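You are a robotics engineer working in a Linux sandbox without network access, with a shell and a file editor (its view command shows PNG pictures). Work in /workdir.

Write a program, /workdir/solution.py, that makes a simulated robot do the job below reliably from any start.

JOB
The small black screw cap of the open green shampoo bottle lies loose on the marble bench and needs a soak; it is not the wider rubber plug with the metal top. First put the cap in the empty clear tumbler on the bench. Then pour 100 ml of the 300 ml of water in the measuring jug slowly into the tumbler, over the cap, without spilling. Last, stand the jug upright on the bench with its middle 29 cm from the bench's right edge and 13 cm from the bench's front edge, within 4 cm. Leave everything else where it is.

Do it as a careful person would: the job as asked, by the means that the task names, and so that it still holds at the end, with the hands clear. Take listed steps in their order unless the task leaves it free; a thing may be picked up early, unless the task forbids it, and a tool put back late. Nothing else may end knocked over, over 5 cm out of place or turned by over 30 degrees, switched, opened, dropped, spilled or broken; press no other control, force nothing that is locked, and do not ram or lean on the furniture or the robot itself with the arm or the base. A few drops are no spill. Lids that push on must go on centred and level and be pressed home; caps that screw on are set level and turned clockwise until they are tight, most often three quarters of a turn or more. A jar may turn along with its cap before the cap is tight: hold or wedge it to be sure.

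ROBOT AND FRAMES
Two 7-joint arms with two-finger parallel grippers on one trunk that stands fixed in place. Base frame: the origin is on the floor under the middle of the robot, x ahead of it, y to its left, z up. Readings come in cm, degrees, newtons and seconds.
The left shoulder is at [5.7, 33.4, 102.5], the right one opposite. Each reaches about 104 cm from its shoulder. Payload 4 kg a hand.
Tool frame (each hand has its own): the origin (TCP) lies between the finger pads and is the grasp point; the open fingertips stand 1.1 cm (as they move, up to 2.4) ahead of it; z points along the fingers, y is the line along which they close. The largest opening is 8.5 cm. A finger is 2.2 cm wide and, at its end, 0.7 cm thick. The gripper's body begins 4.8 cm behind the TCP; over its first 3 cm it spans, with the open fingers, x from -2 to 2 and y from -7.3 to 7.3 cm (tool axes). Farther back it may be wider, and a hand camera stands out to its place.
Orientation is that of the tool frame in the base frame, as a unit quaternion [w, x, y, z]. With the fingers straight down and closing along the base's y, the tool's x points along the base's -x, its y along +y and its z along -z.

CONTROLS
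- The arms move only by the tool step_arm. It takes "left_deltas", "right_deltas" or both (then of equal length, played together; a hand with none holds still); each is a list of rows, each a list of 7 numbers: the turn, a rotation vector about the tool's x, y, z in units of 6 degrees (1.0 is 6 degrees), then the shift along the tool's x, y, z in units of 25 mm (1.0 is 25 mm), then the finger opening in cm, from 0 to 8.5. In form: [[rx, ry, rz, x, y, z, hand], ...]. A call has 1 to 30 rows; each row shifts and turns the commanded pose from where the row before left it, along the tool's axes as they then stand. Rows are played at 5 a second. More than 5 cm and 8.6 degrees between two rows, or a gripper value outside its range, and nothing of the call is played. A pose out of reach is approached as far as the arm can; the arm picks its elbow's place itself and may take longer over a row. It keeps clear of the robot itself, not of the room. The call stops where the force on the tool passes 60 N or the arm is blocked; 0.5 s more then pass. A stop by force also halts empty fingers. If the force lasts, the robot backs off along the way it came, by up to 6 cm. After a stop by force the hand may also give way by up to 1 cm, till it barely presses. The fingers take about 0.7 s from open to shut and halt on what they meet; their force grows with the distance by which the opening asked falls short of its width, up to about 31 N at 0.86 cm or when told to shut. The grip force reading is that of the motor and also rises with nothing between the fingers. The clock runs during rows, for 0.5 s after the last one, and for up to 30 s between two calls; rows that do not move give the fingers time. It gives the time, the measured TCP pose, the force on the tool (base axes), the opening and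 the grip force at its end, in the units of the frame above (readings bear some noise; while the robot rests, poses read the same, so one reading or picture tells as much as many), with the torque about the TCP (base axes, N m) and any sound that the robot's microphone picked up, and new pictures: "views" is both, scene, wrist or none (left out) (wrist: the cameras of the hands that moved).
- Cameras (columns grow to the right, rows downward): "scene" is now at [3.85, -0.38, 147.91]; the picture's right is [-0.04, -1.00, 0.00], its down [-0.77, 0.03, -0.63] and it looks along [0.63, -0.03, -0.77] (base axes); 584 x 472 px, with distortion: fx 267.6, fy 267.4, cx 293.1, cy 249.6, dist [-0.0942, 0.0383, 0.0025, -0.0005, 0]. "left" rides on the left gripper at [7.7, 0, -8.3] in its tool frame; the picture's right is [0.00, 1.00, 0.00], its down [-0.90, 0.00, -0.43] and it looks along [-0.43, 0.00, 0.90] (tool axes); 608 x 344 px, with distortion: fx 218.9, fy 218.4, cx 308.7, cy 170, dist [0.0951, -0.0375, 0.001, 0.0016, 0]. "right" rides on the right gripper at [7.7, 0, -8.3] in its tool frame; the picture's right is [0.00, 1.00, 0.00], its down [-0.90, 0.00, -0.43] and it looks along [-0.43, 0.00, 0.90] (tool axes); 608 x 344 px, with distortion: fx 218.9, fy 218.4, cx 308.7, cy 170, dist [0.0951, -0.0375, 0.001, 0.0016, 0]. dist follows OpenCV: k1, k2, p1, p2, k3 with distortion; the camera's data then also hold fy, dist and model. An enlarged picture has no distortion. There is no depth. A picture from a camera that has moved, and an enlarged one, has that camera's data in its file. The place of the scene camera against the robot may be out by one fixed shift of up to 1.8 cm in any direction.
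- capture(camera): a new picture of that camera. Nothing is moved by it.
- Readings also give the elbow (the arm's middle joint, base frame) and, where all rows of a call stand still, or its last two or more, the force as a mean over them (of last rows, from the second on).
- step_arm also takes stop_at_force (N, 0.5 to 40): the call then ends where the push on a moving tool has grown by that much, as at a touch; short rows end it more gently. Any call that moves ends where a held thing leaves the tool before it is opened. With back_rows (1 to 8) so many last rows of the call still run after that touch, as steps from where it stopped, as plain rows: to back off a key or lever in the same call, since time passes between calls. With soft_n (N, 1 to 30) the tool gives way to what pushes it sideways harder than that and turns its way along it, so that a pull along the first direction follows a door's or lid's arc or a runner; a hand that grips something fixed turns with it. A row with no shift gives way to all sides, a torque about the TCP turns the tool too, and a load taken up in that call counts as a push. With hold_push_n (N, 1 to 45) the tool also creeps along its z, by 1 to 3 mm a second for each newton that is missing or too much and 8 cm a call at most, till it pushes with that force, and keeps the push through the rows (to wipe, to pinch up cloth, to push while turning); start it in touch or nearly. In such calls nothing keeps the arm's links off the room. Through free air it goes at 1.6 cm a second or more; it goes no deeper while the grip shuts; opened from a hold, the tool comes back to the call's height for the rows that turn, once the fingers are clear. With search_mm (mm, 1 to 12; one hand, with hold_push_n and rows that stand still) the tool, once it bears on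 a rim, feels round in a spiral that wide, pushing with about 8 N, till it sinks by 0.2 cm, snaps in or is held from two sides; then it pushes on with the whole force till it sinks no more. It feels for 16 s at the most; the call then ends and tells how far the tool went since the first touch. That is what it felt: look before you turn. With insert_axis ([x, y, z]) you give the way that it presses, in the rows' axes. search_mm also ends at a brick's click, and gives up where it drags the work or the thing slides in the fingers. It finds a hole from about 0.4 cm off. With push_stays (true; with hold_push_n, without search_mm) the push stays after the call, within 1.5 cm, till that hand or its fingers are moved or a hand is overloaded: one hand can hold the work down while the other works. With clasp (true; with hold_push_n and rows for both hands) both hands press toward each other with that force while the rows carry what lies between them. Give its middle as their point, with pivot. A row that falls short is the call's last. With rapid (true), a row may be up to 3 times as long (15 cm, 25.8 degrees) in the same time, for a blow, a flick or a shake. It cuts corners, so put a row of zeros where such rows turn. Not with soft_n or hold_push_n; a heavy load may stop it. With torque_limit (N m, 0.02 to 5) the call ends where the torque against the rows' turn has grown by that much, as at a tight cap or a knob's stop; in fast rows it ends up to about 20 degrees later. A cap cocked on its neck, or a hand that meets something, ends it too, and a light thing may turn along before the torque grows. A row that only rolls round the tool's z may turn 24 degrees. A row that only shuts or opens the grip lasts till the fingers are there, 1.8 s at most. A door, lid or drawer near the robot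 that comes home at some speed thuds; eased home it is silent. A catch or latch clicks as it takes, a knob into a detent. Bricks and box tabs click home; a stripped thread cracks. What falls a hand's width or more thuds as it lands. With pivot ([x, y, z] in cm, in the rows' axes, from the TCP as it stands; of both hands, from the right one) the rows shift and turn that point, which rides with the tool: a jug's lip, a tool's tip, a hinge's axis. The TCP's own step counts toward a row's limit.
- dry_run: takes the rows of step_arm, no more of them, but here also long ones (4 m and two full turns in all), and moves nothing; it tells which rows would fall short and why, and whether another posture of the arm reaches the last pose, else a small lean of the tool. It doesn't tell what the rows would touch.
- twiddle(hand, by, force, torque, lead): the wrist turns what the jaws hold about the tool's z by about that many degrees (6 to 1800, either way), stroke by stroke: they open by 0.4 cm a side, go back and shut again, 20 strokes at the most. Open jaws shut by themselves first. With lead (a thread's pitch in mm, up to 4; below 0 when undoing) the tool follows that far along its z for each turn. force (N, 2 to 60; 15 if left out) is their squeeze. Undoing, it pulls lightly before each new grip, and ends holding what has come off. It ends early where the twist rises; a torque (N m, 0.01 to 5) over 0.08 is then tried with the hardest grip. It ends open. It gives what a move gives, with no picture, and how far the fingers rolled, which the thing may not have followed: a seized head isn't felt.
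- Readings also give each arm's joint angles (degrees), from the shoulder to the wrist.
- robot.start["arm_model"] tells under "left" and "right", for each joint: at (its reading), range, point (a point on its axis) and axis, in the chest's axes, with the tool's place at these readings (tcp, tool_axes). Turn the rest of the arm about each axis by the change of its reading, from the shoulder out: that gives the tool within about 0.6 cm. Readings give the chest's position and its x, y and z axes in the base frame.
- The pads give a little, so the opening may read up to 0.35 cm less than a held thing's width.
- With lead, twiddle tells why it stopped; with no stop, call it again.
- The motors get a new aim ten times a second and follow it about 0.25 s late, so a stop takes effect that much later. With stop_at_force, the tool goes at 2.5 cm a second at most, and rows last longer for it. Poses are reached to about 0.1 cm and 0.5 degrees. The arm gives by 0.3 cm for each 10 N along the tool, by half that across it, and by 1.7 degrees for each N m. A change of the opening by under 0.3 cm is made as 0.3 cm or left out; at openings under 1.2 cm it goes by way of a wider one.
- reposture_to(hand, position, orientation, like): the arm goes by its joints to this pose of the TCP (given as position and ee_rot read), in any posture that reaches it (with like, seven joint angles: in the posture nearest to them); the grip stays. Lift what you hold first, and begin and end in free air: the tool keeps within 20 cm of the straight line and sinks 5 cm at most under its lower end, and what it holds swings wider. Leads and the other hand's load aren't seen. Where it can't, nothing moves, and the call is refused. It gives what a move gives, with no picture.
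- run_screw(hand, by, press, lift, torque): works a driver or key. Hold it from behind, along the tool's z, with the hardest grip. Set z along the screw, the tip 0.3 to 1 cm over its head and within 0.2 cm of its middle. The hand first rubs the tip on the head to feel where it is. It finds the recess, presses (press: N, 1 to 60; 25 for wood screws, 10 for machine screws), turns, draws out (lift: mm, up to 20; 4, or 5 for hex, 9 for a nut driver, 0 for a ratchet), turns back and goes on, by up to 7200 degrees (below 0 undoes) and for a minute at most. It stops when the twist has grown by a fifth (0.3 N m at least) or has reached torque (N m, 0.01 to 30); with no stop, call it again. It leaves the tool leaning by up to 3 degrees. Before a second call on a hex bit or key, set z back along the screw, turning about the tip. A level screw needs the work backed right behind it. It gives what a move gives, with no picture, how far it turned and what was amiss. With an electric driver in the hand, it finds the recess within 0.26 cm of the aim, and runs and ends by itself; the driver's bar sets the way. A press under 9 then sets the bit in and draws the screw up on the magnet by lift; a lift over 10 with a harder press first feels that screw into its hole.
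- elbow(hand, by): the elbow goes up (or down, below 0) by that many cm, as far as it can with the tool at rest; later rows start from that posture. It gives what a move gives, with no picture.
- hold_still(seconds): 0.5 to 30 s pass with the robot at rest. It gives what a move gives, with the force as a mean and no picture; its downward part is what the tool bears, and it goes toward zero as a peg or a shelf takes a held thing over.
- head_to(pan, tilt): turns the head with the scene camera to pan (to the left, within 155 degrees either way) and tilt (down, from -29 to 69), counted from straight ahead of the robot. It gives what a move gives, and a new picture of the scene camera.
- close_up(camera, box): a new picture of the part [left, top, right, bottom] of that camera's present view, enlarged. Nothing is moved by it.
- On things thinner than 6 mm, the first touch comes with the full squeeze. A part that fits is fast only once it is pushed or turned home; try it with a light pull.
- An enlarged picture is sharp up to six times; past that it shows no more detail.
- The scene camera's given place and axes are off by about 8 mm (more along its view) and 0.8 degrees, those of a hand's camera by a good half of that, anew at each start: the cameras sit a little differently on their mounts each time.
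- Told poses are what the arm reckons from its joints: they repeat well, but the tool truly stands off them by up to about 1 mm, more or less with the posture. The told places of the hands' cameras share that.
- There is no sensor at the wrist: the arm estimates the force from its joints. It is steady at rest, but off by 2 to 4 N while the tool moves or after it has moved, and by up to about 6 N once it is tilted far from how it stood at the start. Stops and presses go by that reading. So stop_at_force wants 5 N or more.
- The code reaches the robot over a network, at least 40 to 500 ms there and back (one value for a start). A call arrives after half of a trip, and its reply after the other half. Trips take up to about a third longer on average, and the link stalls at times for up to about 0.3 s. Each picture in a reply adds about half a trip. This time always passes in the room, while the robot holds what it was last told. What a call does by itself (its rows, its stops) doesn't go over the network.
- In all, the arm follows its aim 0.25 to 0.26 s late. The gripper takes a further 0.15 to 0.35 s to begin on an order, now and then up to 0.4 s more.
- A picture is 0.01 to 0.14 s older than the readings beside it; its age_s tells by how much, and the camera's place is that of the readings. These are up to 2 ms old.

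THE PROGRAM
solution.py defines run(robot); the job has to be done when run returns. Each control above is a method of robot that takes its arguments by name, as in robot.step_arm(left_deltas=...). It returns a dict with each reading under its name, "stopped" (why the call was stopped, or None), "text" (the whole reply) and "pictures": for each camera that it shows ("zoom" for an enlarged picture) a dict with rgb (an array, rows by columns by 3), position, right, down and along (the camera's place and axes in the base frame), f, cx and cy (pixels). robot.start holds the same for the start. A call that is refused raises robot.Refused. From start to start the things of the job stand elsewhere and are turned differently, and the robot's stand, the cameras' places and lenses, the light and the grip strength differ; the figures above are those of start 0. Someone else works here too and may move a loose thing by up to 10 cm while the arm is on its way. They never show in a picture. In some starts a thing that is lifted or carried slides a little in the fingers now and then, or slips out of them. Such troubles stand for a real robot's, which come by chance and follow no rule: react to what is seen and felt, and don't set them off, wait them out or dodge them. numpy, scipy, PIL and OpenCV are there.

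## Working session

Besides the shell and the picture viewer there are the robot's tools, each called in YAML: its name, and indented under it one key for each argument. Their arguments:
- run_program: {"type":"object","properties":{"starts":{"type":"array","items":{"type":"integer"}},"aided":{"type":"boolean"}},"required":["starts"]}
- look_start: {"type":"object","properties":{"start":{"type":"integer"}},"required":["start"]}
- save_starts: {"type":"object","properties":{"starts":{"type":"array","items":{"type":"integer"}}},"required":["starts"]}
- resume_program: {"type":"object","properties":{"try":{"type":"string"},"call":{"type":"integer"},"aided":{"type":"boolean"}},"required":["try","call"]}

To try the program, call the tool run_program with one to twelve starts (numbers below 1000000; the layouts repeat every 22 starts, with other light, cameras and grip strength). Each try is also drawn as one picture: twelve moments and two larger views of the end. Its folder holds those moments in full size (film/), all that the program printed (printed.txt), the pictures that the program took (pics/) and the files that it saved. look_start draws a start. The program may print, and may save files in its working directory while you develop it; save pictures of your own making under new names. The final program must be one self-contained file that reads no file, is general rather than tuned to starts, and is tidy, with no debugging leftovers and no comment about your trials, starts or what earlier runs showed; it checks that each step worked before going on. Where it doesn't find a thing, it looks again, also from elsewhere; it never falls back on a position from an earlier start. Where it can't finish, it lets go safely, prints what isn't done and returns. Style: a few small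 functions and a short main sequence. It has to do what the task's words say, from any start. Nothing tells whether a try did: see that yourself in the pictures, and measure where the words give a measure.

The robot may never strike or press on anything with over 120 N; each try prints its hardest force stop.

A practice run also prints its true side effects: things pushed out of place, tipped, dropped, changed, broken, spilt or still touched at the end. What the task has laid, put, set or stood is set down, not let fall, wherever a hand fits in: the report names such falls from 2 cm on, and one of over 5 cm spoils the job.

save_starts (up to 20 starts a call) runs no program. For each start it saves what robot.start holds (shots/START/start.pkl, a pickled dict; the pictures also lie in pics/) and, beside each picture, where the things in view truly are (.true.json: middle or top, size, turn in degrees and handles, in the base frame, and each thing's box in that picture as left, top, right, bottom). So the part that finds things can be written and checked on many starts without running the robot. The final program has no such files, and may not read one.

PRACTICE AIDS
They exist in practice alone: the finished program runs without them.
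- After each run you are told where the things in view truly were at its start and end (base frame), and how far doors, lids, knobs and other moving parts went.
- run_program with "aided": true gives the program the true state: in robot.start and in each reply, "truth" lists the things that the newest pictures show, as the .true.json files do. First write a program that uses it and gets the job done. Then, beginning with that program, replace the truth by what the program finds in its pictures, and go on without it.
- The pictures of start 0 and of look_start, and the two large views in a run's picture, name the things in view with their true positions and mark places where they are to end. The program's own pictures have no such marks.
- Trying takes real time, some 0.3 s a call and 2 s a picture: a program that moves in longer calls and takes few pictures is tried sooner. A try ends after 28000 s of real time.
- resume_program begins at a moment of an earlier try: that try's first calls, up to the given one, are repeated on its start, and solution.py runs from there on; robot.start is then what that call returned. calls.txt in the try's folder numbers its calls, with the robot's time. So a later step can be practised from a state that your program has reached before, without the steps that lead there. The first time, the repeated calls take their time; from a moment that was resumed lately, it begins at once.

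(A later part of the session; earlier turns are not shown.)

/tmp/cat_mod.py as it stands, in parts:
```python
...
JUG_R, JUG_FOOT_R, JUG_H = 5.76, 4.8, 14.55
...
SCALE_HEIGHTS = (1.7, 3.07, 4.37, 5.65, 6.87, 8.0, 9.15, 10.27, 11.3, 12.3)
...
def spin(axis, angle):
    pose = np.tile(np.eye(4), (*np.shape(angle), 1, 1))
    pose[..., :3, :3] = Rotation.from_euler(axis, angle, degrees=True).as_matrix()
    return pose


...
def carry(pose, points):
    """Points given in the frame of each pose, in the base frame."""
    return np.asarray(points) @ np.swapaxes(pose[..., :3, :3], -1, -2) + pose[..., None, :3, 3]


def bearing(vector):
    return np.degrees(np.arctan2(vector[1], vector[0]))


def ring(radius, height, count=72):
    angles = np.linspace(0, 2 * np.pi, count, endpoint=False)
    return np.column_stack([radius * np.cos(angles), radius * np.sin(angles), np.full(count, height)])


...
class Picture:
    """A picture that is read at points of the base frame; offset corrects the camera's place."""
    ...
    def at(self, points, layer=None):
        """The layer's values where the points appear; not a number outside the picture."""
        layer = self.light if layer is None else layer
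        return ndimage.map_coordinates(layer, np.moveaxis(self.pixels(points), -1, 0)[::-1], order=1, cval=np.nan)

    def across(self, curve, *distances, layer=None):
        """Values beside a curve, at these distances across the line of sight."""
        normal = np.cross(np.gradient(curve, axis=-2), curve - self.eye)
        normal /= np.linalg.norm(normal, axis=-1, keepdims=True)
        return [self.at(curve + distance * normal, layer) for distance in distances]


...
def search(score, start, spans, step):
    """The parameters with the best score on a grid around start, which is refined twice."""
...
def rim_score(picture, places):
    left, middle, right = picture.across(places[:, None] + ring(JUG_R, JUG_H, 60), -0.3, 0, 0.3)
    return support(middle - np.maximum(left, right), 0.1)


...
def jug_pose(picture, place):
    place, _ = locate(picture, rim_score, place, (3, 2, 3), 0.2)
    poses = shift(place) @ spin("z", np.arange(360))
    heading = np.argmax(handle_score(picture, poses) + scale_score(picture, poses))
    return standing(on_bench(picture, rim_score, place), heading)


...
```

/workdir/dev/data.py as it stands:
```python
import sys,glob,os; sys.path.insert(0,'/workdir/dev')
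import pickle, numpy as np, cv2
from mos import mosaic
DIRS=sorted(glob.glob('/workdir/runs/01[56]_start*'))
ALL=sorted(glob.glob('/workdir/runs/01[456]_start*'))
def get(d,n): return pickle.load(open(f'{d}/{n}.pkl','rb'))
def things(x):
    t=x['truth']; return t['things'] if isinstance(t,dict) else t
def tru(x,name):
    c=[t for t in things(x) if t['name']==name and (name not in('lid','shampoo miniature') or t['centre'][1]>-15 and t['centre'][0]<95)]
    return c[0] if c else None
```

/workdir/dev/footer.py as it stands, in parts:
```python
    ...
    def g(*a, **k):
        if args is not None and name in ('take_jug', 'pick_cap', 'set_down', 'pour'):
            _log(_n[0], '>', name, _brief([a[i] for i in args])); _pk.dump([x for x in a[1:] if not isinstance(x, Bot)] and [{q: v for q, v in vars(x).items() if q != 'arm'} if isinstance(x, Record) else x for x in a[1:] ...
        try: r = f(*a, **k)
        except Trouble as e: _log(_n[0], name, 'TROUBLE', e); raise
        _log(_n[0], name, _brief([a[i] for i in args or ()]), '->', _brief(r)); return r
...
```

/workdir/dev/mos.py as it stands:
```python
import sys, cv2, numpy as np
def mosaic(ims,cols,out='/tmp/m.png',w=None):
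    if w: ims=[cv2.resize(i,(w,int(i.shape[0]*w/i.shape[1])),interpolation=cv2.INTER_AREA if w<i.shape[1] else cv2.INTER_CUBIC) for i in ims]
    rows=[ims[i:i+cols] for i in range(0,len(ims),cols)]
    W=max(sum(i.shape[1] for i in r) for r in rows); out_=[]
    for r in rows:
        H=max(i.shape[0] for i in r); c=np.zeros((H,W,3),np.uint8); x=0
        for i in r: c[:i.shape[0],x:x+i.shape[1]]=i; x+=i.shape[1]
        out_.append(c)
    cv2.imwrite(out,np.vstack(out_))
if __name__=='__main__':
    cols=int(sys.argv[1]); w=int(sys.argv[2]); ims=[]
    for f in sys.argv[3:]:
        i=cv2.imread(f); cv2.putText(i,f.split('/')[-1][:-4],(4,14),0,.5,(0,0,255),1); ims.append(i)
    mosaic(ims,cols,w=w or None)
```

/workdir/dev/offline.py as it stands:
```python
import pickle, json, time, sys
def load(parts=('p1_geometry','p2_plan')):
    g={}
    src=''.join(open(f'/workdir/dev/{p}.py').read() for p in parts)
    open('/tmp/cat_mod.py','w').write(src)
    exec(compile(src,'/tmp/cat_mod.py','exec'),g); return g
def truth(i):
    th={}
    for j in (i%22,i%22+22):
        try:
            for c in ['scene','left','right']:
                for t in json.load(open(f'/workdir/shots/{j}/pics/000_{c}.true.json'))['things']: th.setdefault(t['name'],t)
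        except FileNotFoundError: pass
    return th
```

```bash
cd /workdir; for r in runs/021_*; do echo == $r; grep -E "check_grip|water|STOP|TROUBLE|END|take_jug" $r/log.txt | cut -c1-150 | awk '{printf "%s\n",$0}' | sed -e 's/water_volume () -> /W /' | awk '/ W /{printf "%s ", $NF; next}{print}' ; done; ls runs/021_start154
```

```text
== runs/021_start154
[  53.2   159] 26 > take_jug (cost=69.36 drop=3 side=right gdip=36.00 place=[ 81.24 -17.08  80.  ]@-100)
[  93.9   213] 36 check_grip bar [ 0.02  1.31 -0.33] yaw -2.8
[ 109.2   257] 46 > take_jug (cost=39.74 lift=12 heading=240 drop=12 side=left gdip=14.00 place=[ 72.58 -31.72  80.  ]@-120)
[ 143.7   309] 57 check_grip bar [-0.13  0.53  0.31] yaw -2.3
[ 149.4   343] 59 check_grip bar [-0.05  0.4   0.33] yaw -4.2
None None None None None None None 25.53 36.57 60.03 90.39 105.57 105.57 [ 181.5   840] 89 check_grip bar [-0.03  0.35  0.22] yaw -0.8
[ 187.6   854] STOP 91 step_arm stopped in row 10 (left hand): the force on the tool changed by as much as was asked; the commanded pose now lies on t
[ 200.4   894] END
== runs/021_start155
[  53.8   120] 26 > take_jug (cost=34.34 lift=7.50 heading=120 drop=7.50 side=right gdip=3.00 place=[ 72.73 -28.71  80.  ]@120)
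[  89.3   187] 36 check_grip bar [-0.16  0.58 -0.6 ] yaw -6.8
[  95.3   212] 38 check_grip bar [ 0.02  0.53 -1.22] yaw -11.2
None None None None None None None None 26.22 55.20 83.49 93.15 100.74 [ 128.6   722] 67 check_grip bar [ 0.03  1.39 -0.44] yaw -11.2
[ 149.3   800] END
== runs/021_start156
[  56.8   142] 26 > take_jug (cost=14.43 lift=3 heading=135 drop=3 side=right gdip=3.00 place=[ 79.36 -23.57  80.  ]@120)
[  90.4   188] 36 check_grip bar [-0.2  -0.4  -0.38] yaw 1.3
[  96.2   209] 38 check_grip bar [-0.2  -0.4  -0.38] yaw 1.3
None None None None None None None None 18.63 57.27 76.59 89.70 101.43 [ 130.0   749] 67 check_grip bar [-0.15 -0.51 -0.18] yaw 1.3
[ 150.3   806] END
== runs/021_start157
[  55.3   170] 26 > take_jug (cost=67.48 drop=12 side=left gdip=36.00 place=[79.27 23.39 80.  ]@-70)
[ 104.1   238] 37 check_grip bar [0.07 0.2  0.02] yaw 3.7
[ 111.2   250] STOP 39 step_arm stopped in row 10 (left hand): the force on the tool changed by as much as was asked; the commanded pose now lies on t
[ 124.7   293] 47 > take_jug (cost=22.19 lift=3 heading=255 drop=12 side=left gdip=3.00 place=[ 77.44 -21.23  80.  ]@-120)
[ 158.2   342] 57 check_grip bar [-0.11  0.53  0.02] yaw -1.0
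[ 164.0   373] 59 check_grip bar [ 0.14  0.71 -0.27] yaw -3.0
None None None None None None None None None 45.54 72.45 99.36 103.50 [ 200.7   884] 89 check_grip bar [-0.11  0.72 -0.  ] yaw -1.8
[ 231.8   948] END
== runs/021_start163
[  56.8   151] 26 > take_jug (cost=42.34 drop=3 side=right gdip=3.00 place=[76.13 -6.57 80.  ]@-100)
[ 105.2   229] 36 check_grip bar [-0.18 -0.02  0.02] yaw 0.7
[ 127.2   279] 46 > take_jug (cost=29.21 lift=12 heading=270 drop=12 side=left gdip=3.00 place=[ 78.16 -21.54  80.  ]@-120)
[ 165.9   339] 57 check_grip bar [-0.24  0.13  0.07] yaw -0.5
[ 172.0   365] 59 check_grip bar [ 0.03  0.49 -0.13] yaw -0.5
None None None None None None None 38.64 60.03 81.42 100.05 102.81 [ 206.5   878] 87 check_grip bar [-0.04  0.09 -0.02] yaw 7.2
[ 226.4   935] END
== runs/021_start166
[  61.9   178] 26 > take_jug (cost=32.07 drop=3 side=left gdip=14.00 place=[ 81.69 -11.7   80.  ]@70)
[ 116.4   237] 36 check_grip bar [ 0.24 -0.13 -0.04] yaw -5.0
[ 139.3   287] 46 > take_jug (cost=16.55 lift=3 heading=150 drop=3 side=right gdip=3.00 place=[ 72.59 -24.22  80.  ]@140)
[ 180.7   345] 56 check_grip bar [-0.07 -0.09 -0.38] yaw -1.0
[ 187.2   377] 58 check_grip bar [-0.13  0.13  0.04] yaw -4.3
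None None None None None None None 34.50 60.03 79.35 101.43 104.19 [ 227.7   949] 85 check_grip bar [-0.1   0.51  0.13] yaw -5.8
[ 251.5  1024] END
== runs/021_start167
[  58.4   124] 26 > take_jug (cost=35.24 lift=12 heading=240 drop=12 side=left gdip=14.00 place=[ 72.63 -24.69  80.  ]@-160)
[ 100.0   195] 37 check_grip bar [-0.13  0.4  -0.02] yaw -0.0
[ 106.3   217] 39 check_grip bar [-0.13  0.8  -0.24] yaw 1.0
None None None None None None None None 37.26 None 87.63 101.43 101.43 [ 149.6   797] 69 check_grip bar [-0.17  0.6  -0.04] yaw -0.2
[ 173.9   864] END
== runs/021_start168
[  53.1   111] 26 > take_jug (cost=28.66 lift=12 heading=270 drop=12 side=left gdip=3.00 place=[ 77.16 -20.43  80.  ]@-120)
[  92.8   187] 37 check_grip bar [-0.24 -0.07  0.36] yaw -0.3
[  99.0   213] 39 check_grip bar [-0.24  0.22  0.2 ] yaw -2.0
None None None None None None None None 40.02 70.38 86.25 95.22 [ 135.9   648] 67 check_grip bar [-0.23 -0.    0.31] yaw 0.3
[ 157.3   716] END
== runs/021_start169
[  51.9   134] 26 > take_jug (cost=53.57 lift=12 heading=90 drop=3 side=left gdip=25.00 place=[ 80.29 -19.19  80.  ]@0)
[  83.2   185] 36 check_grip bar [-0.07 -1.09  0.09] yaw 3.5
[  88.8   209] 38 check_grip bar [-0.22 -0.74  0.38] yaw -0.8
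None None None None None None None 33.81 57.96 83.49 93.84 106.26 [ 120.8   626] 66 check_grip bar [-0.11 -0.9   0.16] yaw 3.3
[ 126.5   640] STOP 68 step_arm stopped in row 10 (left hand): the force on the tool changed by as much as was asked; the commanded pose now lies on t
[ 141.8   697] END
== runs/021_start170
[  60.2   161] 26 > take_jug (cost=65.73 lift=12 heading=285 drop=12 side=right gdip=36.00 place=[ 77.7 -25.7  80. ]@-100)
[ 109.4   220] 36 check_grip bar [ 0.04 -0.4  -0.04] yaw 6.0
[ 115.6   255] 38 check_grip bar [ 0.23 -0.25  0.42] yaw -1.8
None None None None None None None 40.02 60.72 80.04 100.74 105.57 [ 151.4   816] 65 check_grip bar [ 0.03  0.49 -0.89] yaw 5.2
[ 173.3   879] END
== runs/021_start172
[  66.1   201] 28 > take_jug (cost=37.11 drop=3 side=left gdip=3.00 place=[80.24 -3.68 80.  ]@70)
[ 124.7   269] 38 check_grip bar [-0.   -0.16 -0.11] yaw -1.3
[ 146.5   323] 48 > take_jug (cost=17.21 lift=3 heading=135 drop=3 side=right gdip=3.00 place=[ 77.6  -27.66  80.  ]@120)
[ 190.6   386] 58 check_grip bar [-0.02  0.02 -0.  ] yaw -1.7
[ 197.2   424] 60 check_grip bar [0.09 0.75 0.07] yaw -7.3
None None None None None None None 27.60 45.54 69.00 92.46 99.36 [ 238.4   990] 87 check_grip bar [0.03 0.63 0.11] yaw -5.3
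[ 262.1  1068] END
== runs/021_start173
[  53.5   160] 26 > take_jug (cost=51.98 drop=3 side=left gdip=3.00 place=[76.04 22.94 80.  ]@100)
[ 105.5   219] 36 check_grip bar [-0.16  0.27  0.44] yaw -2.5
[ 110.5   226] STOP 38 step_arm stopped in row 10 (left hand): the force on the tool changed by as much as was asked; the commanded pose now lies on t
[ 125.9   262] 46 > take_jug (cost=40.10 lift=3 heading=90 drop=3 side=left gdip=25.00 place=[ 74.56 -19.93  80.  ]@40)
[ 155.8   306] 56 check_grip bar [-0.22 -0.38  0.16] yaw 0.5
[ 161.7   334] 58 check_grip bar [-0.09 -0.38  0.11] yaw -5.8
None None None None None None None None 51.06 79.35 86.94 93.84 [ 194.2   843] 86 check_grip bar [-0.3  -0.29  0.44] yaw -0.8
[ 198.9   852] STOP 88 step_arm stopped in row 10 (left hand): the force on the tool changed by as much as was asked; the commanded pose now lies on t
[ 210.2   889] END
calls.txt
d
film
film.png
log.txt
pics
printed.txt
solution.py
```

```bash
cd /workdir; cat dev/inhand.py dev/show.py; for r in runs/021_start{155,170,173,163}; do echo $r; python3 dev/inhand.py $r 2>&1 | tail -22; done; ls runs/021_start155/film; cat runs/021_start155/printed.txt
```

```text
import sys; sys.path.insert(0,'/workdir/dev')
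from vt import *
for d in sys.argv[1:]:
    grip=None; last=None
    for f in sorted(glob.glob(d+'/d/*')):
        if f.endswith('take_jug.dat'):
            v,p=pickle.load(open(f,'rb')); grip=p['grip']; print(d[-3:],'take',f[-16:-13],'dip',round(np.degrees(np.arcsin(-grip[2,2]))))
        if not f.endswith('pkl') or grip is None: continue
        x=pickle.load(open(f,'rb'))
        if not x['truth']: continue
        j=tru(x,'measuring jug'); st=x['state']
        h=[s for s in SIDES if st[s+'_opening']<1.8]
        if not h or not j: continue
        J=tool(x,h[0])@np.linalg.inv(grip); c=carry(J,[[-2.45,0,7.27]])[0]; tilt=np.degrees(np.arccos(J[2,2])); e=J[:3,:3].T@(j['centre']-c)
        o=f"  {f[-12:-9]} tilt {tilt:.1f} true {j.get('tilt')} dyaw {(j['yaw']+180-bearing(J[:2,0])+180)%360-180:.1f} centre err (jug axes) {e} open {st[h[0]+'_opening']} F {st[h[0]+'_grip_force']}"
        if last is None or abs(tilt-last)>5: print(o); last=tilt
import sys,glob,pickle,cv2; sys.path.insert(0,'/workdir/dev')
from mos import mosaic
ims=[]
for a in sys.argv[3:]:
    d,ns=a.split(':')
    for n in ns.split(','):
        r=range(int(n.split('-')[0]),int(n.split('-')[-1])+1)
        for k in r:
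            for f in glob.glob(f'/workdir/runs/{d}/d/{k:03d}_*.pkl'):
                i=pickle.load(open(f,'rb'))['pic']['rgb'][...,::-1].copy(); cv2.putText(i,f'{d[-3:]}:{k}',(6,24),0,.8,(0,0,255),2); ims.append(i)
mosaic(ims,int(sys.argv[1]),w=int(sys.argv[2]))
runs/021_start155
155 take 026 dip 3
  36_ tilt 0.8 true 3 dyaw -11.3 centre err (jug axes) [-0.39  0.55 -0.23] open 1.03 F 21.7
  38_ tilt 53.9 true 54 dyaw -17.7 centre err (jug axes) [-0.19  0.79  0.09] open 1.01 F 22.1
  042 tilt 59.5 true 60 dyaw -19.7 centre err (jug axes) [-0.18  0.76  0.05] open 1.01 F 22.0
  050 tilt 64.9 true 64 dyaw -24.1 centre err (jug axes) [-0.09  0.79  0.3 ] open 0.96 F 22.5
  058 tilt 70.8 true 69 dyaw -29.8 centre err (jug axes) [0.   0.82 0.2 ] open 0.96 F 22.4
  064 tilt 54.3 true 53 dyaw -18.4 centre err (jug axes) [-0.13  0.69  0.22] open 0.96 F 22.8
  67_ tilt 0.2 true 3 dyaw -10.9 centre err (jug axes) [-0.21  0.65 -0.1 ] open 1.01 F 22.0
runs/021_start170
170 take 026 dip 36
  36_ tilt 0.2 true 1 dyaw -4.9 centre err (jug axes) [ 0.01  0.6  -0.17] open 1.2 F 22.6
  38_ tilt 53.5 true 54 dyaw -8.2 centre err (jug axes) [ 0.1   0.63 -0.11] open 1.2 F 22.5
  042 tilt 59.4 true 60 dyaw -8.0 centre err (jug axes) [-0.    0.75  0.02] open 1.2 F 23.1
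  050 tilt 64.8 true 65 dyaw -7.9 centre err (jug axes) [ 0.01  0.95 -0.47] open 1.2 F 23.1
  058 tilt 70.5 true 71 dyaw -9.3 centre err (jug axes) [ 0.08  0.99 -0.41] open 1.2 F 23.0
  062 tilt 54.1 true 54 dyaw -4.9 centre err (jug axes) [-0.07  0.96 -0.38] open 1.2 F 22.5
  65_ tilt 0.5 true 1 dyaw -2.9 centre err (jug axes) [-0.    0.93 -0.49] open 1.2 F 22.3
runs/021_start173
173 take 026 dip 3
  036 tilt 0.3 true 0 dyaw -0.3 centre err (jug axes) [-0.33  0.13  0.16] open 1.16 F 44.5
173 take 046 dip 25
  058 tilt 53.5 true 54 dyaw 1.8 centre err (jug axes) [ 0.08 -0.32 -0.06] open 1.2 F 44.1
  062 tilt 59.5 true 59 dyaw 2.7 centre err (jug axes) [ 0.12 -0.34  0.03] open 1.2 F 43.6
  070 tilt 65.0 true 65 dyaw 2.3 centre err (jug axes) [ 0.11 -0.42  0.01] open 1.2 F 43.4
  078 tilt 70.5 true 70 dyaw 3.1 centre err (jug axes) [ 0.13 -0.33 -0.03] open 1.2 F 43.2
  082 tilt 54.3 true 54 dyaw 1.6 centre err (jug axes) [ 0.12 -0.45 -0.02] open 1.2 F 43.6
  086 tilt 0.0 true 0 dyaw 1.0 centre err (jug axes) [-0.12 -0.44 -0.08] open 1.2 F 44.0
runs/021_start163
163 take 026 dip 3
  36_ tilt 0.2 true 0 dyaw 0.1 centre err (jug axes) [ 0.01  0.18 -0.1 ] open 1.27 F 30.7
163 take 046 dip 3
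  059 tilt 54.0 true 52 dyaw -1.8 centre err (jug axes) [-0.1  -0.12  0.11] open 1.25 F 30.9
  063 tilt 59.3 true 57 dyaw -2.1 centre err (jug axes) [-0.11 -0.13  0.09] open 1.25 F 31.1
  071 tilt 64.9 true 65 dyaw 1.5 centre err (jug axes) [-0.23 -0.12  0.19] open 1.16 F 30.5
  079 tilt 70.4 true 71 dyaw 1.4 centre err (jug axes) [-0.15 -0.23  0.18] open 1.16 F 31.1
  083 tilt 54.2 true 54 dyaw 1.2 centre err (jug axes) [-0.23 -0.16  0.25] open 1.16 F 30.6
  087 tilt 0.2 true 4 dyaw 9.4 centre err (jug axes) [-0.24 -0.11  0.3 ] open 1.36 F 27.2
00_0s.png
01_16s.png
02_23s.png
03_42s.png
04_54s.png
05_73s.png
06_85s.png
07_102s.png
08_115s.png
09_139s.png
10_149s.png
11_159s.png
The cap is in the tumbler.
101 ml have been poured.
The jug stands at its place.
```

View /workdir/runs/021_start155/film.png

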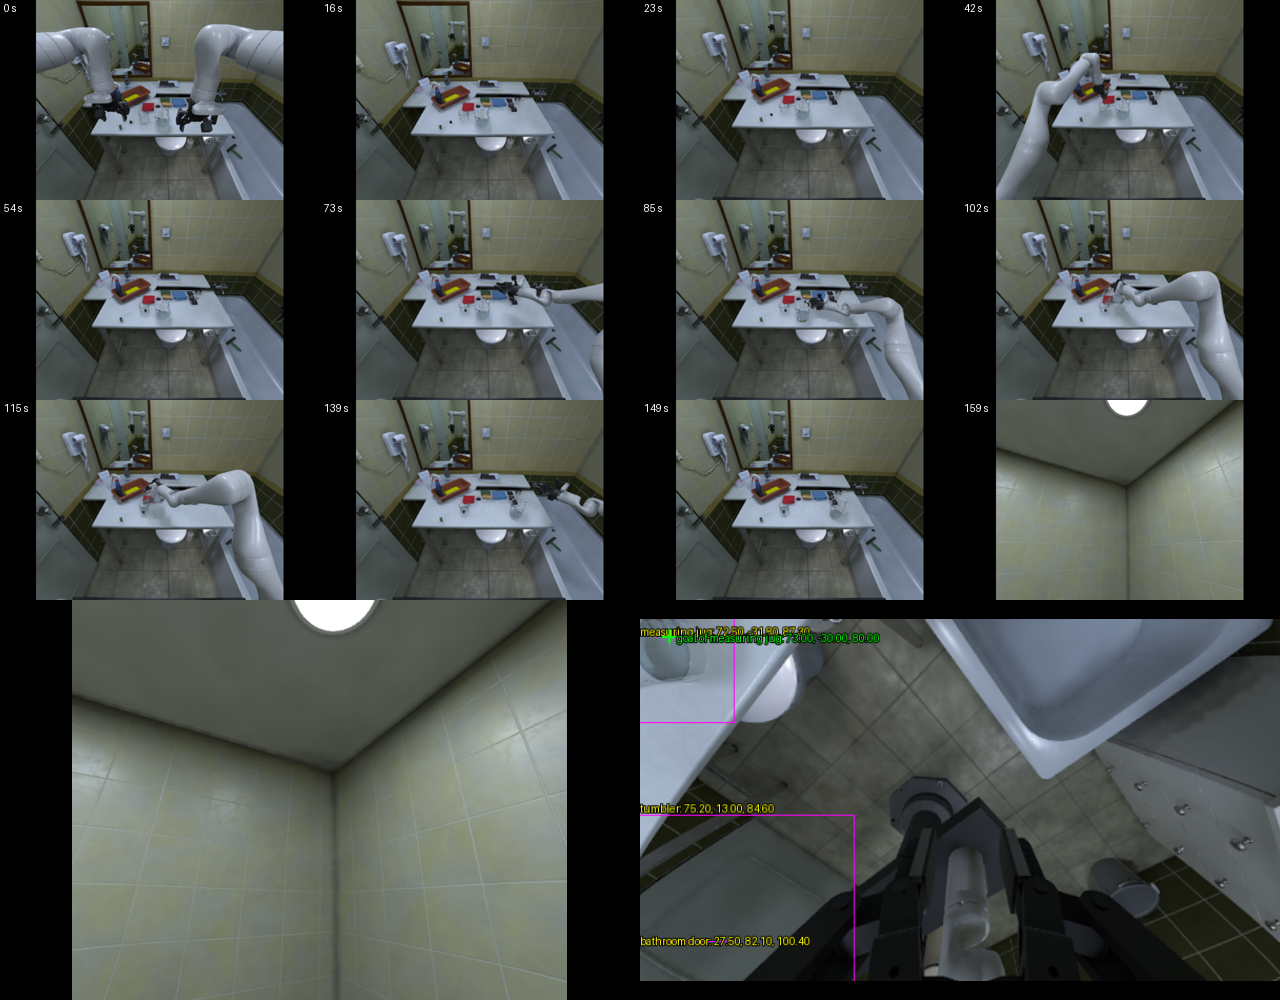

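```bash
cd /workdir; ls runs/021_start155/d | tr '\n' ' '; python3 dev/show.py 4 400 021_start155:36,38,40,54,56,58,60,62,64,67,30,32
```

```text
003_scene.pkl 004_zoom.pkl 005_zoom.pkl 006_zoom.pkl 007_pick_cap.dat 007_zoom.pkl 010_left.pkl 011_zoom.pkl 013_left.pkl 017_left.pkl 022_scene.pkl 023_zoom.pkl 024_zoom.pkl 025_zoom.pkl 026_take_jug.dat 026_zoom.pkl 029_zoom.pkl 031_right.pkl 032_zoom.pkl 034_pour.dat 036_right.pkl 038_right.pkl 039_zoom.pkl 042_zoom.pkl 044_zoom.pkl 046_zoom.pkl 048_zoom.pkl 050_zoom.pkl 052_zoom.pkl 054_zoom.pkl 056_zoom.pkl 058_zoom.pkl 060_zoom.pkl 062_zoom.pkl 064_zoom.pkl 065_set_down.dat 067_right.pkl 073_scene.pkl 074_zoom.pkl 075_zoom.pkl 076_zoom.pkl 077_zoom.pkl 
```

View /tmp/m.png

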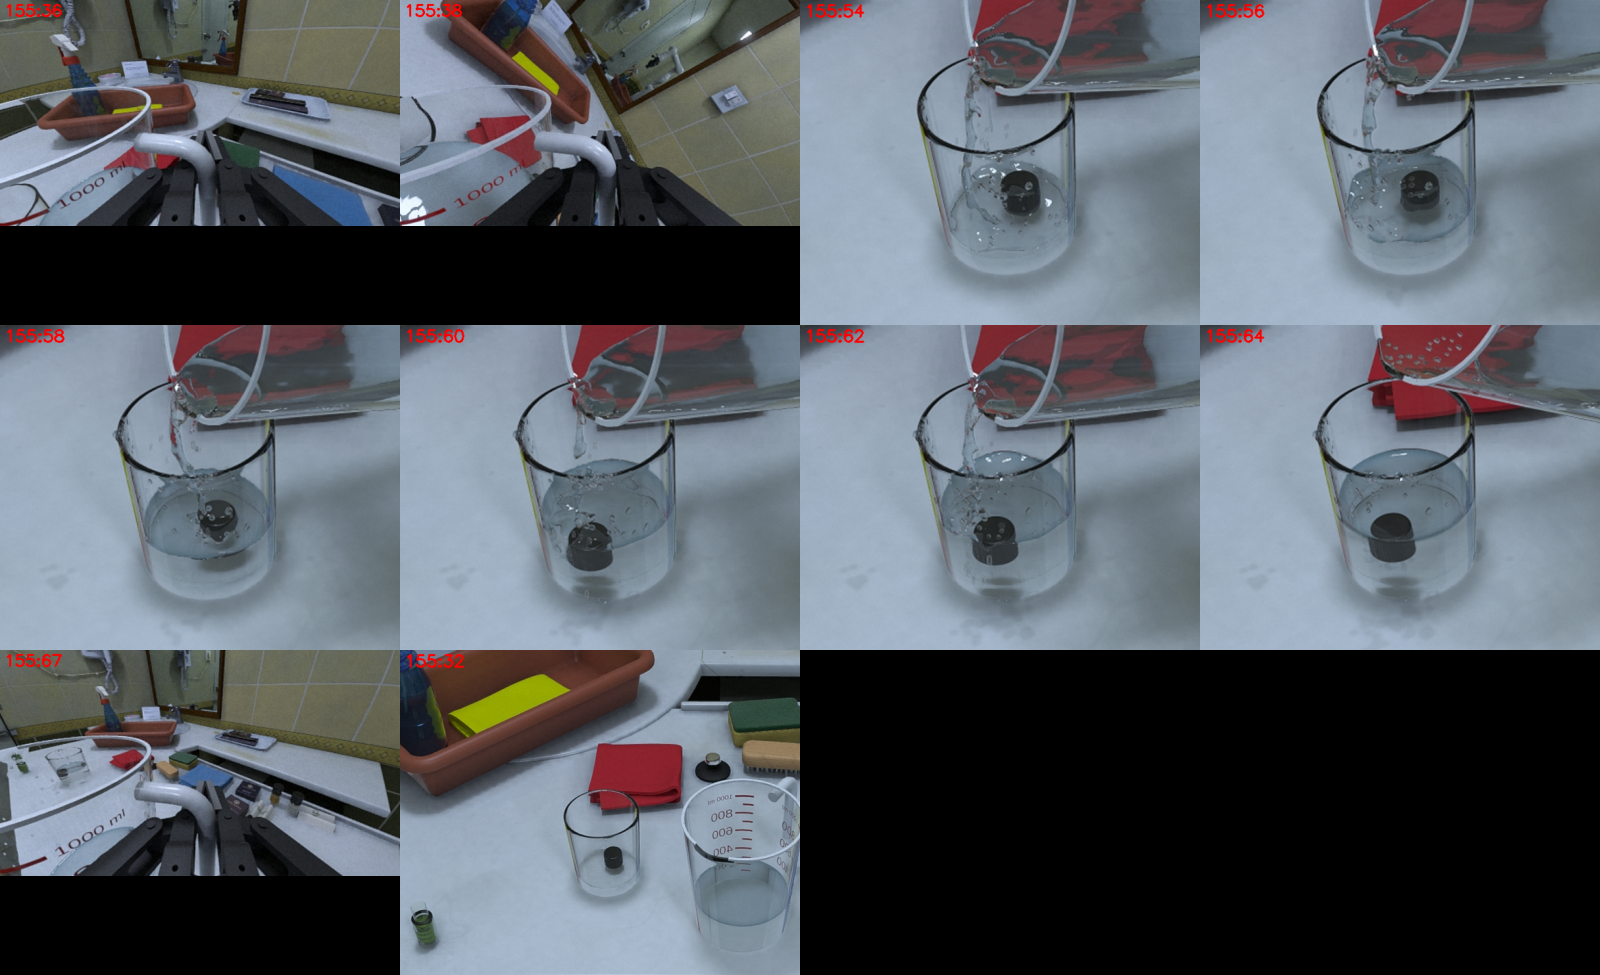

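```bash
cd /workdir; a=""; for r in runs/021_*; do n=$(grep water_volume $r/log.txt | tail -1 | sed -E 's/.*\] ([0-9]+) water.*/\1/'); a="$a $(basename $r):$n"; done; echo $a; python3 dev/show.py 4 440 $a
```

```text
021_start154:85 021_start155:64 021_start156:64 021_start157:85 021_start163:83 021_start166:82 021_start167:65 021_start168:63 021_start169:62 021_start170:62 021_start172:84 021_start173:82
```

View /tmp/m.png

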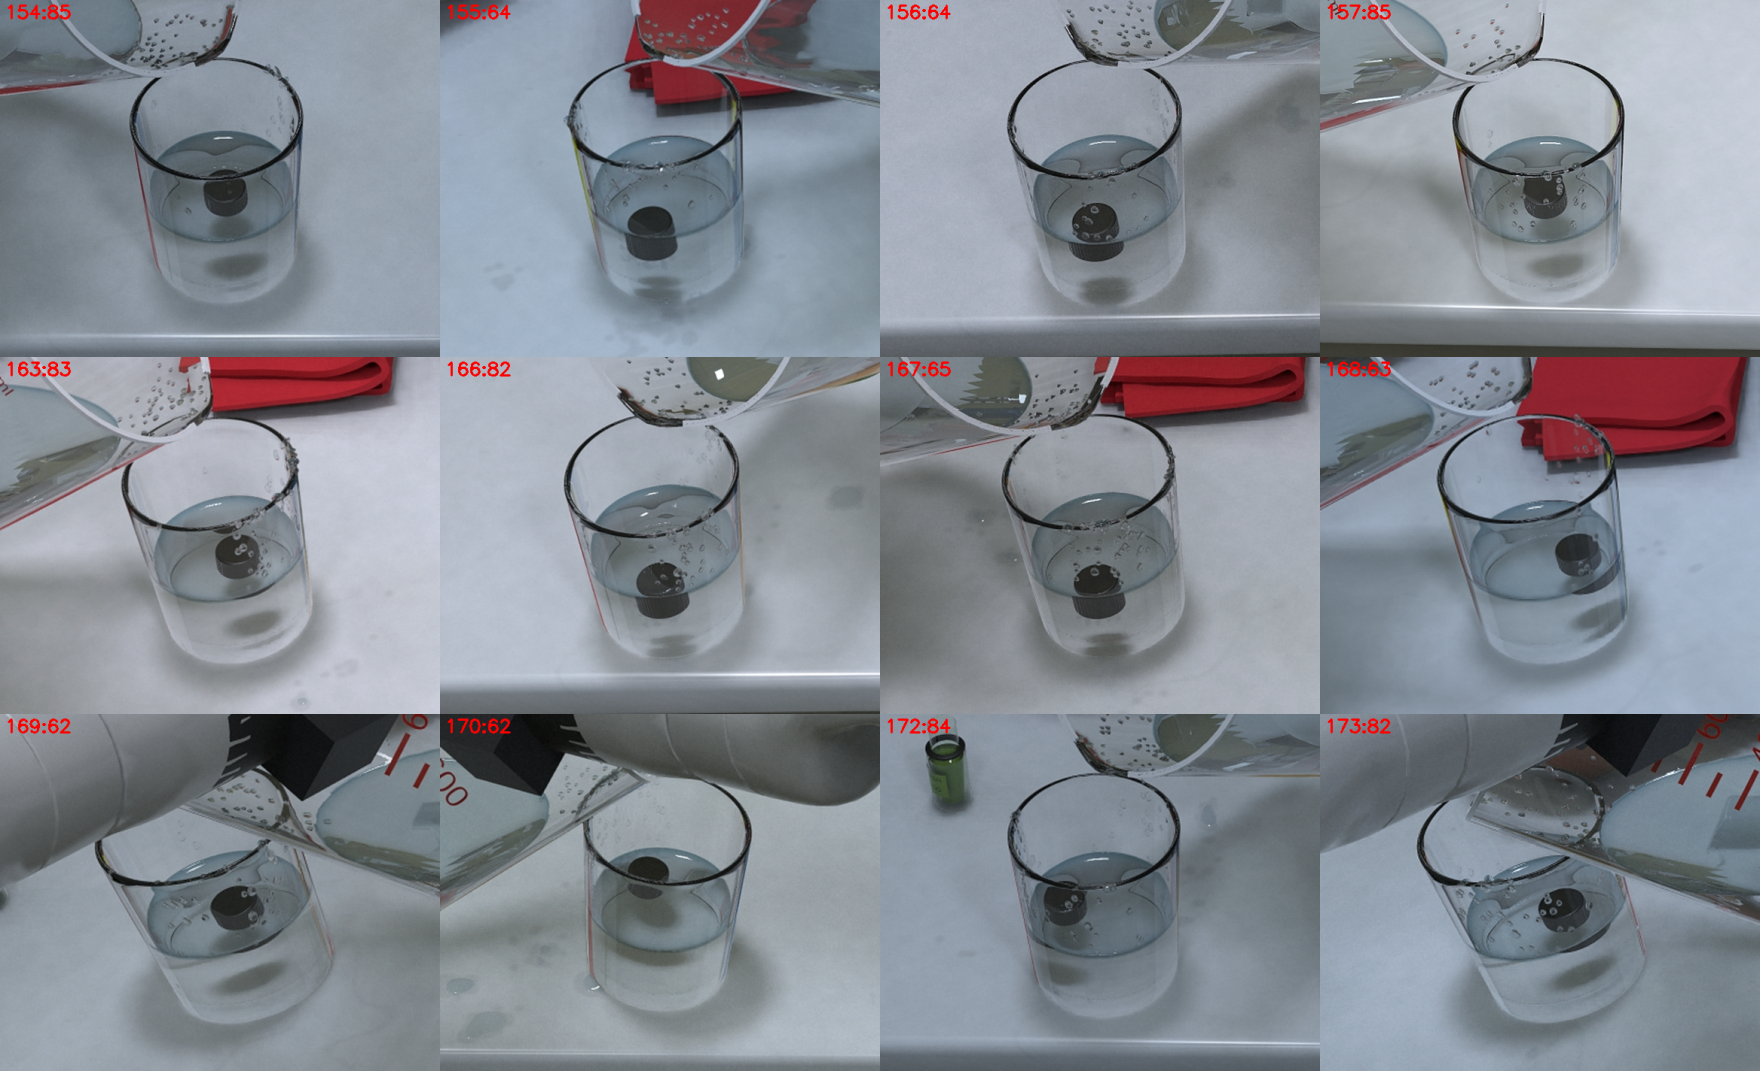

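```bash
cd /workdir; cat dev/vt.py | head -40; a=""; for r in runs/021_start{154,156,166,168}; do f=$(ls $r/d/*_zoom.pkl | tail -1 | sed -E 's/.*\/0*([0-9]+)_zoom.pkl/\1/'); a="$a $(basename $r):7,$f"; done; echo $a; python3 dev/show.py 4 480 $a
```

```text
import sys; sys.path.insert(0,'/workdir/dev')
from data import *
from offline import load
import time
globals().update(load(('p1_geometry','p2_plan','p3_robot','p4_vision')))
np.set_printoptions(precision=2,suppress=True,linewidth=170)
def stitch(tiles):
    f=np.median([t['f'] for t in tiles]); lo=np.min([(-t['cx']/t['f'],-t['cy']/t['f']) for t in tiles],0)
    hi=np.max([((t['rgb'].shape[1]-t['cx'])/t['f'],(t['rgb'].shape[0]-t['cy'])/t['f']) for t in tiles],0)
    W,H=((hi-lo)*f).astype(int); out=np.zeros((H,W,3),np.uint8); c=-lo*f
    for t in tiles:
        k=f/t['f']; M=np.array([[k,0,c[0]-k*t['cx']],[0,k,c[1]-k*t['cy']]]); cv2.warpAffine(t['rgb'],M,(W,H),out,borderMode=cv2.BORDER_TRANSPARENT)
    return {**tiles[0],'rgb':out,'f':f,'cx':c[0],'cy':c[1]}
def pano(d): return stitch([get(d,f'tile{k}')['pic'] for k in range(3)])
def tjug(x):
    j=tru(x,'measuring jug'); return standing(j['centre'],j['yaw']+180)@shift([2.45,0,0])
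def draw(img,P,pts,col=(0,0,255),s=1):
    for u,v in P.pixels(np.asarray(pts).reshape(-1,3)): cv2.circle(img,(int(round((u*s+(s-1)/2)*16)),int(round((v*s+(s-1)/2)*16))),12,col,-1,cv2.LINE_AA,4)
def shifts(p):
    T=np.tile(np.eye(4),(len(p),1,1)); T[:,:3,3]=p; return T
def tool(x,h):
    st=x['state']; T=shift(st[h+'_position']); T[:3,:3]=Rotation.from_quat(np.roll(st[h+'_ee_rot'],-1)).as_matrix(); return T
def side_of(x):
    return min(SIDES,key=lambda h:np.linalg.norm(x['pic']['position']-x['state'][h+'_position']))
021_start154:7,99 021_start156:7,77 021_start166:7,95 021_start168:7,77
```

View /tmp/m.png

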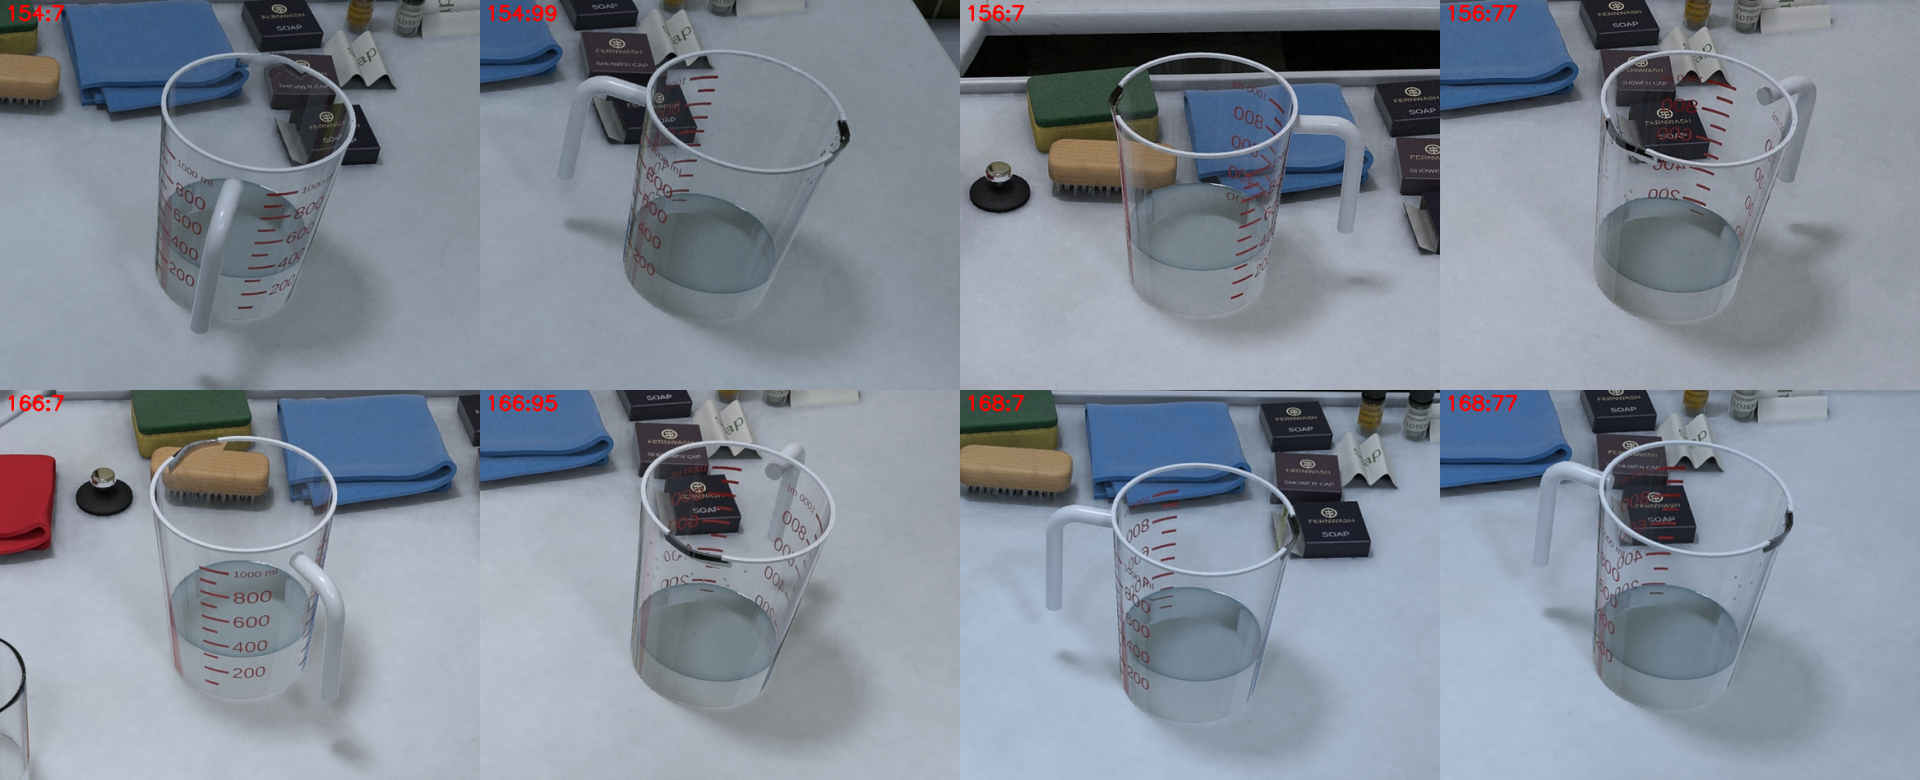

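```bash
cd /workdir; cat > dev/juglevel.py <<'E'
import sys; sys.path.insert(0,'/workdir/dev')
from vt import *
import re
def level_of(f):
    x=pickle.load(open(f,'rb')); P=Picture(x['pic'],x['offset'])
    # guess: the point the zoom looks at
    d=P.axes.T@np.r_[(np.array(x['pic']['rgb'].shape[1::-1])/2-P.centre)/P.focal,1]; g=P.eye+d*(87-P.eye[2])/d[2]; g[2]=80
    p,q=search(lambda s:rim_score(P,s),g,(4,4,0),0.2)
    # refine with a sharp, linear score
    def sc(pl):
        l,m,r=P.across(pl[:,None]+ring(JUG_R,JUG_H,120),-0.22,0,0.22); return np.nanmean(np.clip(m-(l+r)/2,-.05,.25),-1)
    p,_=search(sc,p,(.3,.3,0),0.05)
    b=bearing(P.eye-p); H=np.arange(1.5,6.5,0.01); out=[]
    for off in (0,180):
        turns=spin('z',b+off+np.arange(-45,46,1.5))
        wall=p+carry(turns,np.c_[4.72+0.059*H,0*H,H]); v=P.at(wall,P.colour@(-1,-.3,.6))
        st=np.median(ndimage.gaussian_filter1d(v,7,order=1),0)*(1 if off==0 else -1); out.append(H[np.nanargmax(st)])
    return out
ml=lambda h:np.interp(h,SCALE_HEIGHTS,np.arange(100,1001,100))
for r in sys.argv[1:]:
    zs=sorted(glob.glob(r+'/d/*_zoom.pkl')); a,b=level_of(zs[3]),level_of(zs[-1])
    told=re.findall(r'(\d+) ml have',open(r+'/printed.txt').read())
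    print(r[-9:],'before',np.round(a,2),'after',np.round(b,2),'near: %.0f -> %.0f = %.0f'%(ml(a[0]),ml(b[0]),ml(a[0])-ml(b[0])),'| both: %.0f -> %.0f = %.0f'%(ml(np.mean(a)),ml(np.mean(b)),ml(np.mean(a))-ml(np.mean(b))),'told',told)
E
python3 dev/juglevel.py runs/021_*
```

```text
_start154 before [4.44 4.3 ] after [2.85 2.7 ] near: 305 -> 184 = 122 | both: 300 -> 178 = 122 told ['106']
_start155 before [4.45 4.09] after [3.07 2.72] near: 306 -> 200 = 106 | both: 292 -> 187 = 105 told ['101']
_start156 before [4.65 4.47] after [3.12 2.91] near: 322 -> 204 = 118 | both: 315 -> 196 = 119 told ['101']
_start157 before [4.7  4.48] after [3.35 3.04] near: 326 -> 222 = 104 | both: 317 -> 210 = 108 told ['104']
_start163 before [4.74 4.59] after [3.33 3.14] near: 329 -> 220 = 109 | both: 323 -> 213 = 110 told ['103']
_start166 before [4.52 4.31] after [3.   2.71] near: 312 -> 195 = 117 | both: 304 -> 184 = 119 told ['104']
_start167 before [4.69 4.38] after [3.34 2.97] near: 325 -> 221 = 104 | both: 313 -> 207 = 106 told ['101']
_start168 before [4.75 4.55] after [3.49 3.24] near: 330 -> 232 = 97 | both: 322 -> 223 = 99 told ['95']
_start169 before [4.94 4.65] after [3.49 3.15] near: 345 -> 232 = 112 | both: 333 -> 219 = 114 told ['106']
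_start170 before [4.74 6.35] after [3.33 3.09] near: 329 -> 220 = 109 | both: 392 -> 211 = 181 told ['106']
_start172 before [4.71 4.46] after [3.5  3.19] near: 327 -> 233 = 93 | both: 317 -> 221 = 96 told ['99']
_start173 before [4.63 4.36] after [3.22 3.04] near: 320 -> 212 = 109 | both: 310 -> 205 = 105 told ['94']
```

```bash
cd /workdir; cat > dev/juglevel.py <<'E'
import sys; sys.path.insert(0,'/workdir/dev')
from vt import *
import re
def level_of(f,draws=None):
    x=pickle.load(open(f,'rb')); P=Picture(x['pic'],x['offset'])
    d=P.axes.T@np.r_[(np.array(x['pic']['rgb'].shape[1::-1])/2-P.centre)/P.focal,1]; g=P.eye+d*(87-P.eye[2])/d[2]; g[2]=80
    p,q=search(lambda s:rim_score(P,s),g,(4,4,0),0.2)
    J=jug_pose(P,p); hd=bearing(J[:2,0])
    # rim centre line: per-angle ridge offsets, robust least squares for x, y, radius
    ang=np.radians(hd+np.arange(50,311,2.0)); R=JUG_R
    for it in range(3):
        C=p+np.c_[R*np.cos(ang),R*np.sin(ang),np.full(len(ang),JUG_H)]
        n=np.cross(np.gradient(C,axis=0),C-P.eye); n/=np.linalg.norm(n,axis=1,keepdims=True)
        ds=np.arange(-.6,.601,.02); V=np.array([P.at(C+s*n) for s in ds])
        k=12; S=V[k:-k]-np.maximum(V[:-2*k],V[2*k:]); S=ndimage.gaussian_filter(S,(2,1.0)); off=ds[k:-k][np.argmax(S,0)]; w=np.clip(S.max(0),0,.1)
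        A=np.c_[n[:,0],n[:,1],n[:,0]*np.cos(ang)+n[:,1]*np.sin(ang)]; ww=w.copy()
        for _ in range(8):
            s=np.linalg.lstsq(A*ww[:,None],off*ww,rcond=None)[0]; ww=w/np.sqrt(1+((A@s-off)/.03)**2)
        p=p+[s[0],s[1],0]; R+=s[2]
    b=bearing(P.eye-p); H=np.arange(2.2,5.5,0.01); out=[]
    for off in (0,180):
        turns=spin('z',b+off+np.arange(-45,46,1.5))
        wall=p+carry(turns,np.c_[4.62+0.059*H,0*H,H]); v=P.at(wall,P.colour@(-1,-.3,.6))
        st=np.median(ndimage.gaussian_filter1d(v,7,order=1),0)*(1 if off==0 else -1); out.append(H[np.nanargmax(st)])
    return out+[R]
ml=lambda h:np.interp(h,SCALE_HEIGHTS,np.arange(100,1001,100))
if __name__=='__main__':
  D=[]
  for r in sys.argv[1:]:
    zs=sorted(glob.glob(r+'/d/*_zoom.pkl')); a,b=level_of(zs[3]),level_of(zs[-1])
    told=int(re.findall(r'(\d+) ml have',open(r+'/printed.txt').read())[0]); d1=ml(a[0])-ml(b[0]); d2=ml(np.mean(a[:2]))-ml(np.mean(b[:2])); D.append((d1-told,d2-told))
    print(r[-9:],'before',np.round(a,2),'after',np.round(b,2),'near: %.0f -> %.0f = %.0f'%(ml(a[0]),ml(b[0]),d1),'| both: %.0f'%d2,'told',told)
  print(np.mean(D,0),np.std(D,0))
E
python3 dev/juglevel.py runs/021_*
```

```text
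Traceback (most recent call last):
  File "/workdir/dev/juglevel.py", line 30, in <module>
    zs=sorted(glob.glob(r+'/d/*_zoom.pkl')); a,b=level_of(zs[3]),level_of(zs[-1])
                                                 ~~~~~~~~^^^^^^^
  File "/workdir/dev/juglevel.py", line 8, in level_of
    J=jug_pose(P,p); hd=bearing(J[:2,0])
      ^^^^^^^^
NameError: name 'jug_pose' is not defined. Did you mean: 'lip_pose'?
```

```bash
cd /workdir; cat dev/offline.py; sed -i "s/'p3_robot','p4_vision')))/'p3_robot','p4_vision','p5_job')))/" dev/vt.py; python3 dev/juglevel.py runs/021_*
```

```text
import pickle, json, time, sys
def load(parts=('p1_geometry','p2_plan')):
    g={}
    src=''.join(open(f'/workdir/dev/{p}.py').read() for p in parts)
    open('/tmp/cat_mod.py','w').write(src)
    exec(compile(src,'/tmp/cat_mod.py','exec'),g); return g
def truth(i):
    th={}
    for j in (i%22,i%22+22):
        try:
            for c in ['scene','left','right']:
                for t in json.load(open(f'/workdir/shots/{j}/pics/000_{c}.true.json'))['things']: th.setdefault(t['name'],t)
        except FileNotFoundError: pass
    return th
_start154 before [4.33 4.36 5.81] after [2.77 2.81 5.82] near: 297 -> 178 = 119 | both: 119 told 106
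_start155 before [4.36 4.24 5.79] after [2.97 2.81 5.72] near: 299 -> 193 = 107 | both: 108 told 101
_start156 before [4.63 4.54 5.69] after [2.97 2.92 5.75] near: 320 -> 193 = 128 | both: 126 told 101
_start157 before [4.63 4.62 5.74] after [3.28 3.15 5.75] near: 320 -> 216 = 104 | both: 109 told 104
_start163 before [4.77 4.75 5.75] after [3.27 3.25 5.83] near: 331 -> 215 = 116 | both: 116 told 103
_start166 before [4.46 4.44 5.77] after [2.91 2.8  5.77] near: 307 -> 188 = 119 | both: 122 told 104
_start167 before [4.69 4.55 5.72] after [3.27 3.1  5.77] near: 325 -> 215 = 110 | both: 111 told 101
_start168 before [4.66 4.67 5.72] after [3.42 3.34 5.75] near: 323 -> 227 = 96 | both: 99 told 95
_start169 before [4.82 4.7  5.72] after [3.39 3.26 5.73] near: 335 -> 225 = 111 | both: 111 told 106
_start170 before [4.7  3.36 5.82] after [3.26 3.19 5.82] near: 326 -> 215 = 111 | both: 62 told 106
_start172 before [4.7  4.44 5.69] after [3.38 3.26 5.67] near: 326 -> 224 = 102 | both: 96 told 99
_start173 before [4.45 4.46 5.8 ] after [3.09 3.11 5.85] near: 306 -> 202 = 105 | both: 104 told 94
[8.78 5.18] [ 7.1  16.34]
```

```bash
cd /workdir; python3 - <<'E'
import pickle,cv2,numpy as np,glob
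ims=[]
for s in (156,168,154):
    zs=sorted(glob.glob(f'runs/021_start{s}/d/*_zoom.pkl'))
    for f in (zs[3],zs[-1]):
        i=pickle.load(open(f,'rb'))['pic']['rgb'][...,::-1]; h,w=i.shape[:2]; print(i.shape)
        c=i[int(h*.38):int(h*.88),int(w*.27):int(w*.77)]; c=cv2.resize(c,(640,int(640*c.shape[0]/c.shape[1])),interpolation=cv2.INTER_CUBIC); c=cv2.convertScaleAbs(c,alpha=1.6,beta=-60); ims.append(cv2.resize(c,(640,520)))
cv2.imwrite('/tmp/m.png',np.vstack([np.hstack(ims[0::2]),np.hstack(ims[1::2])]))
E
```

```text
(475, 584, 3)
(475, 584, 3)
(475, 584, 3)
(475, 584, 3)
(475, 584, 3)
(475, 584, 3)
```

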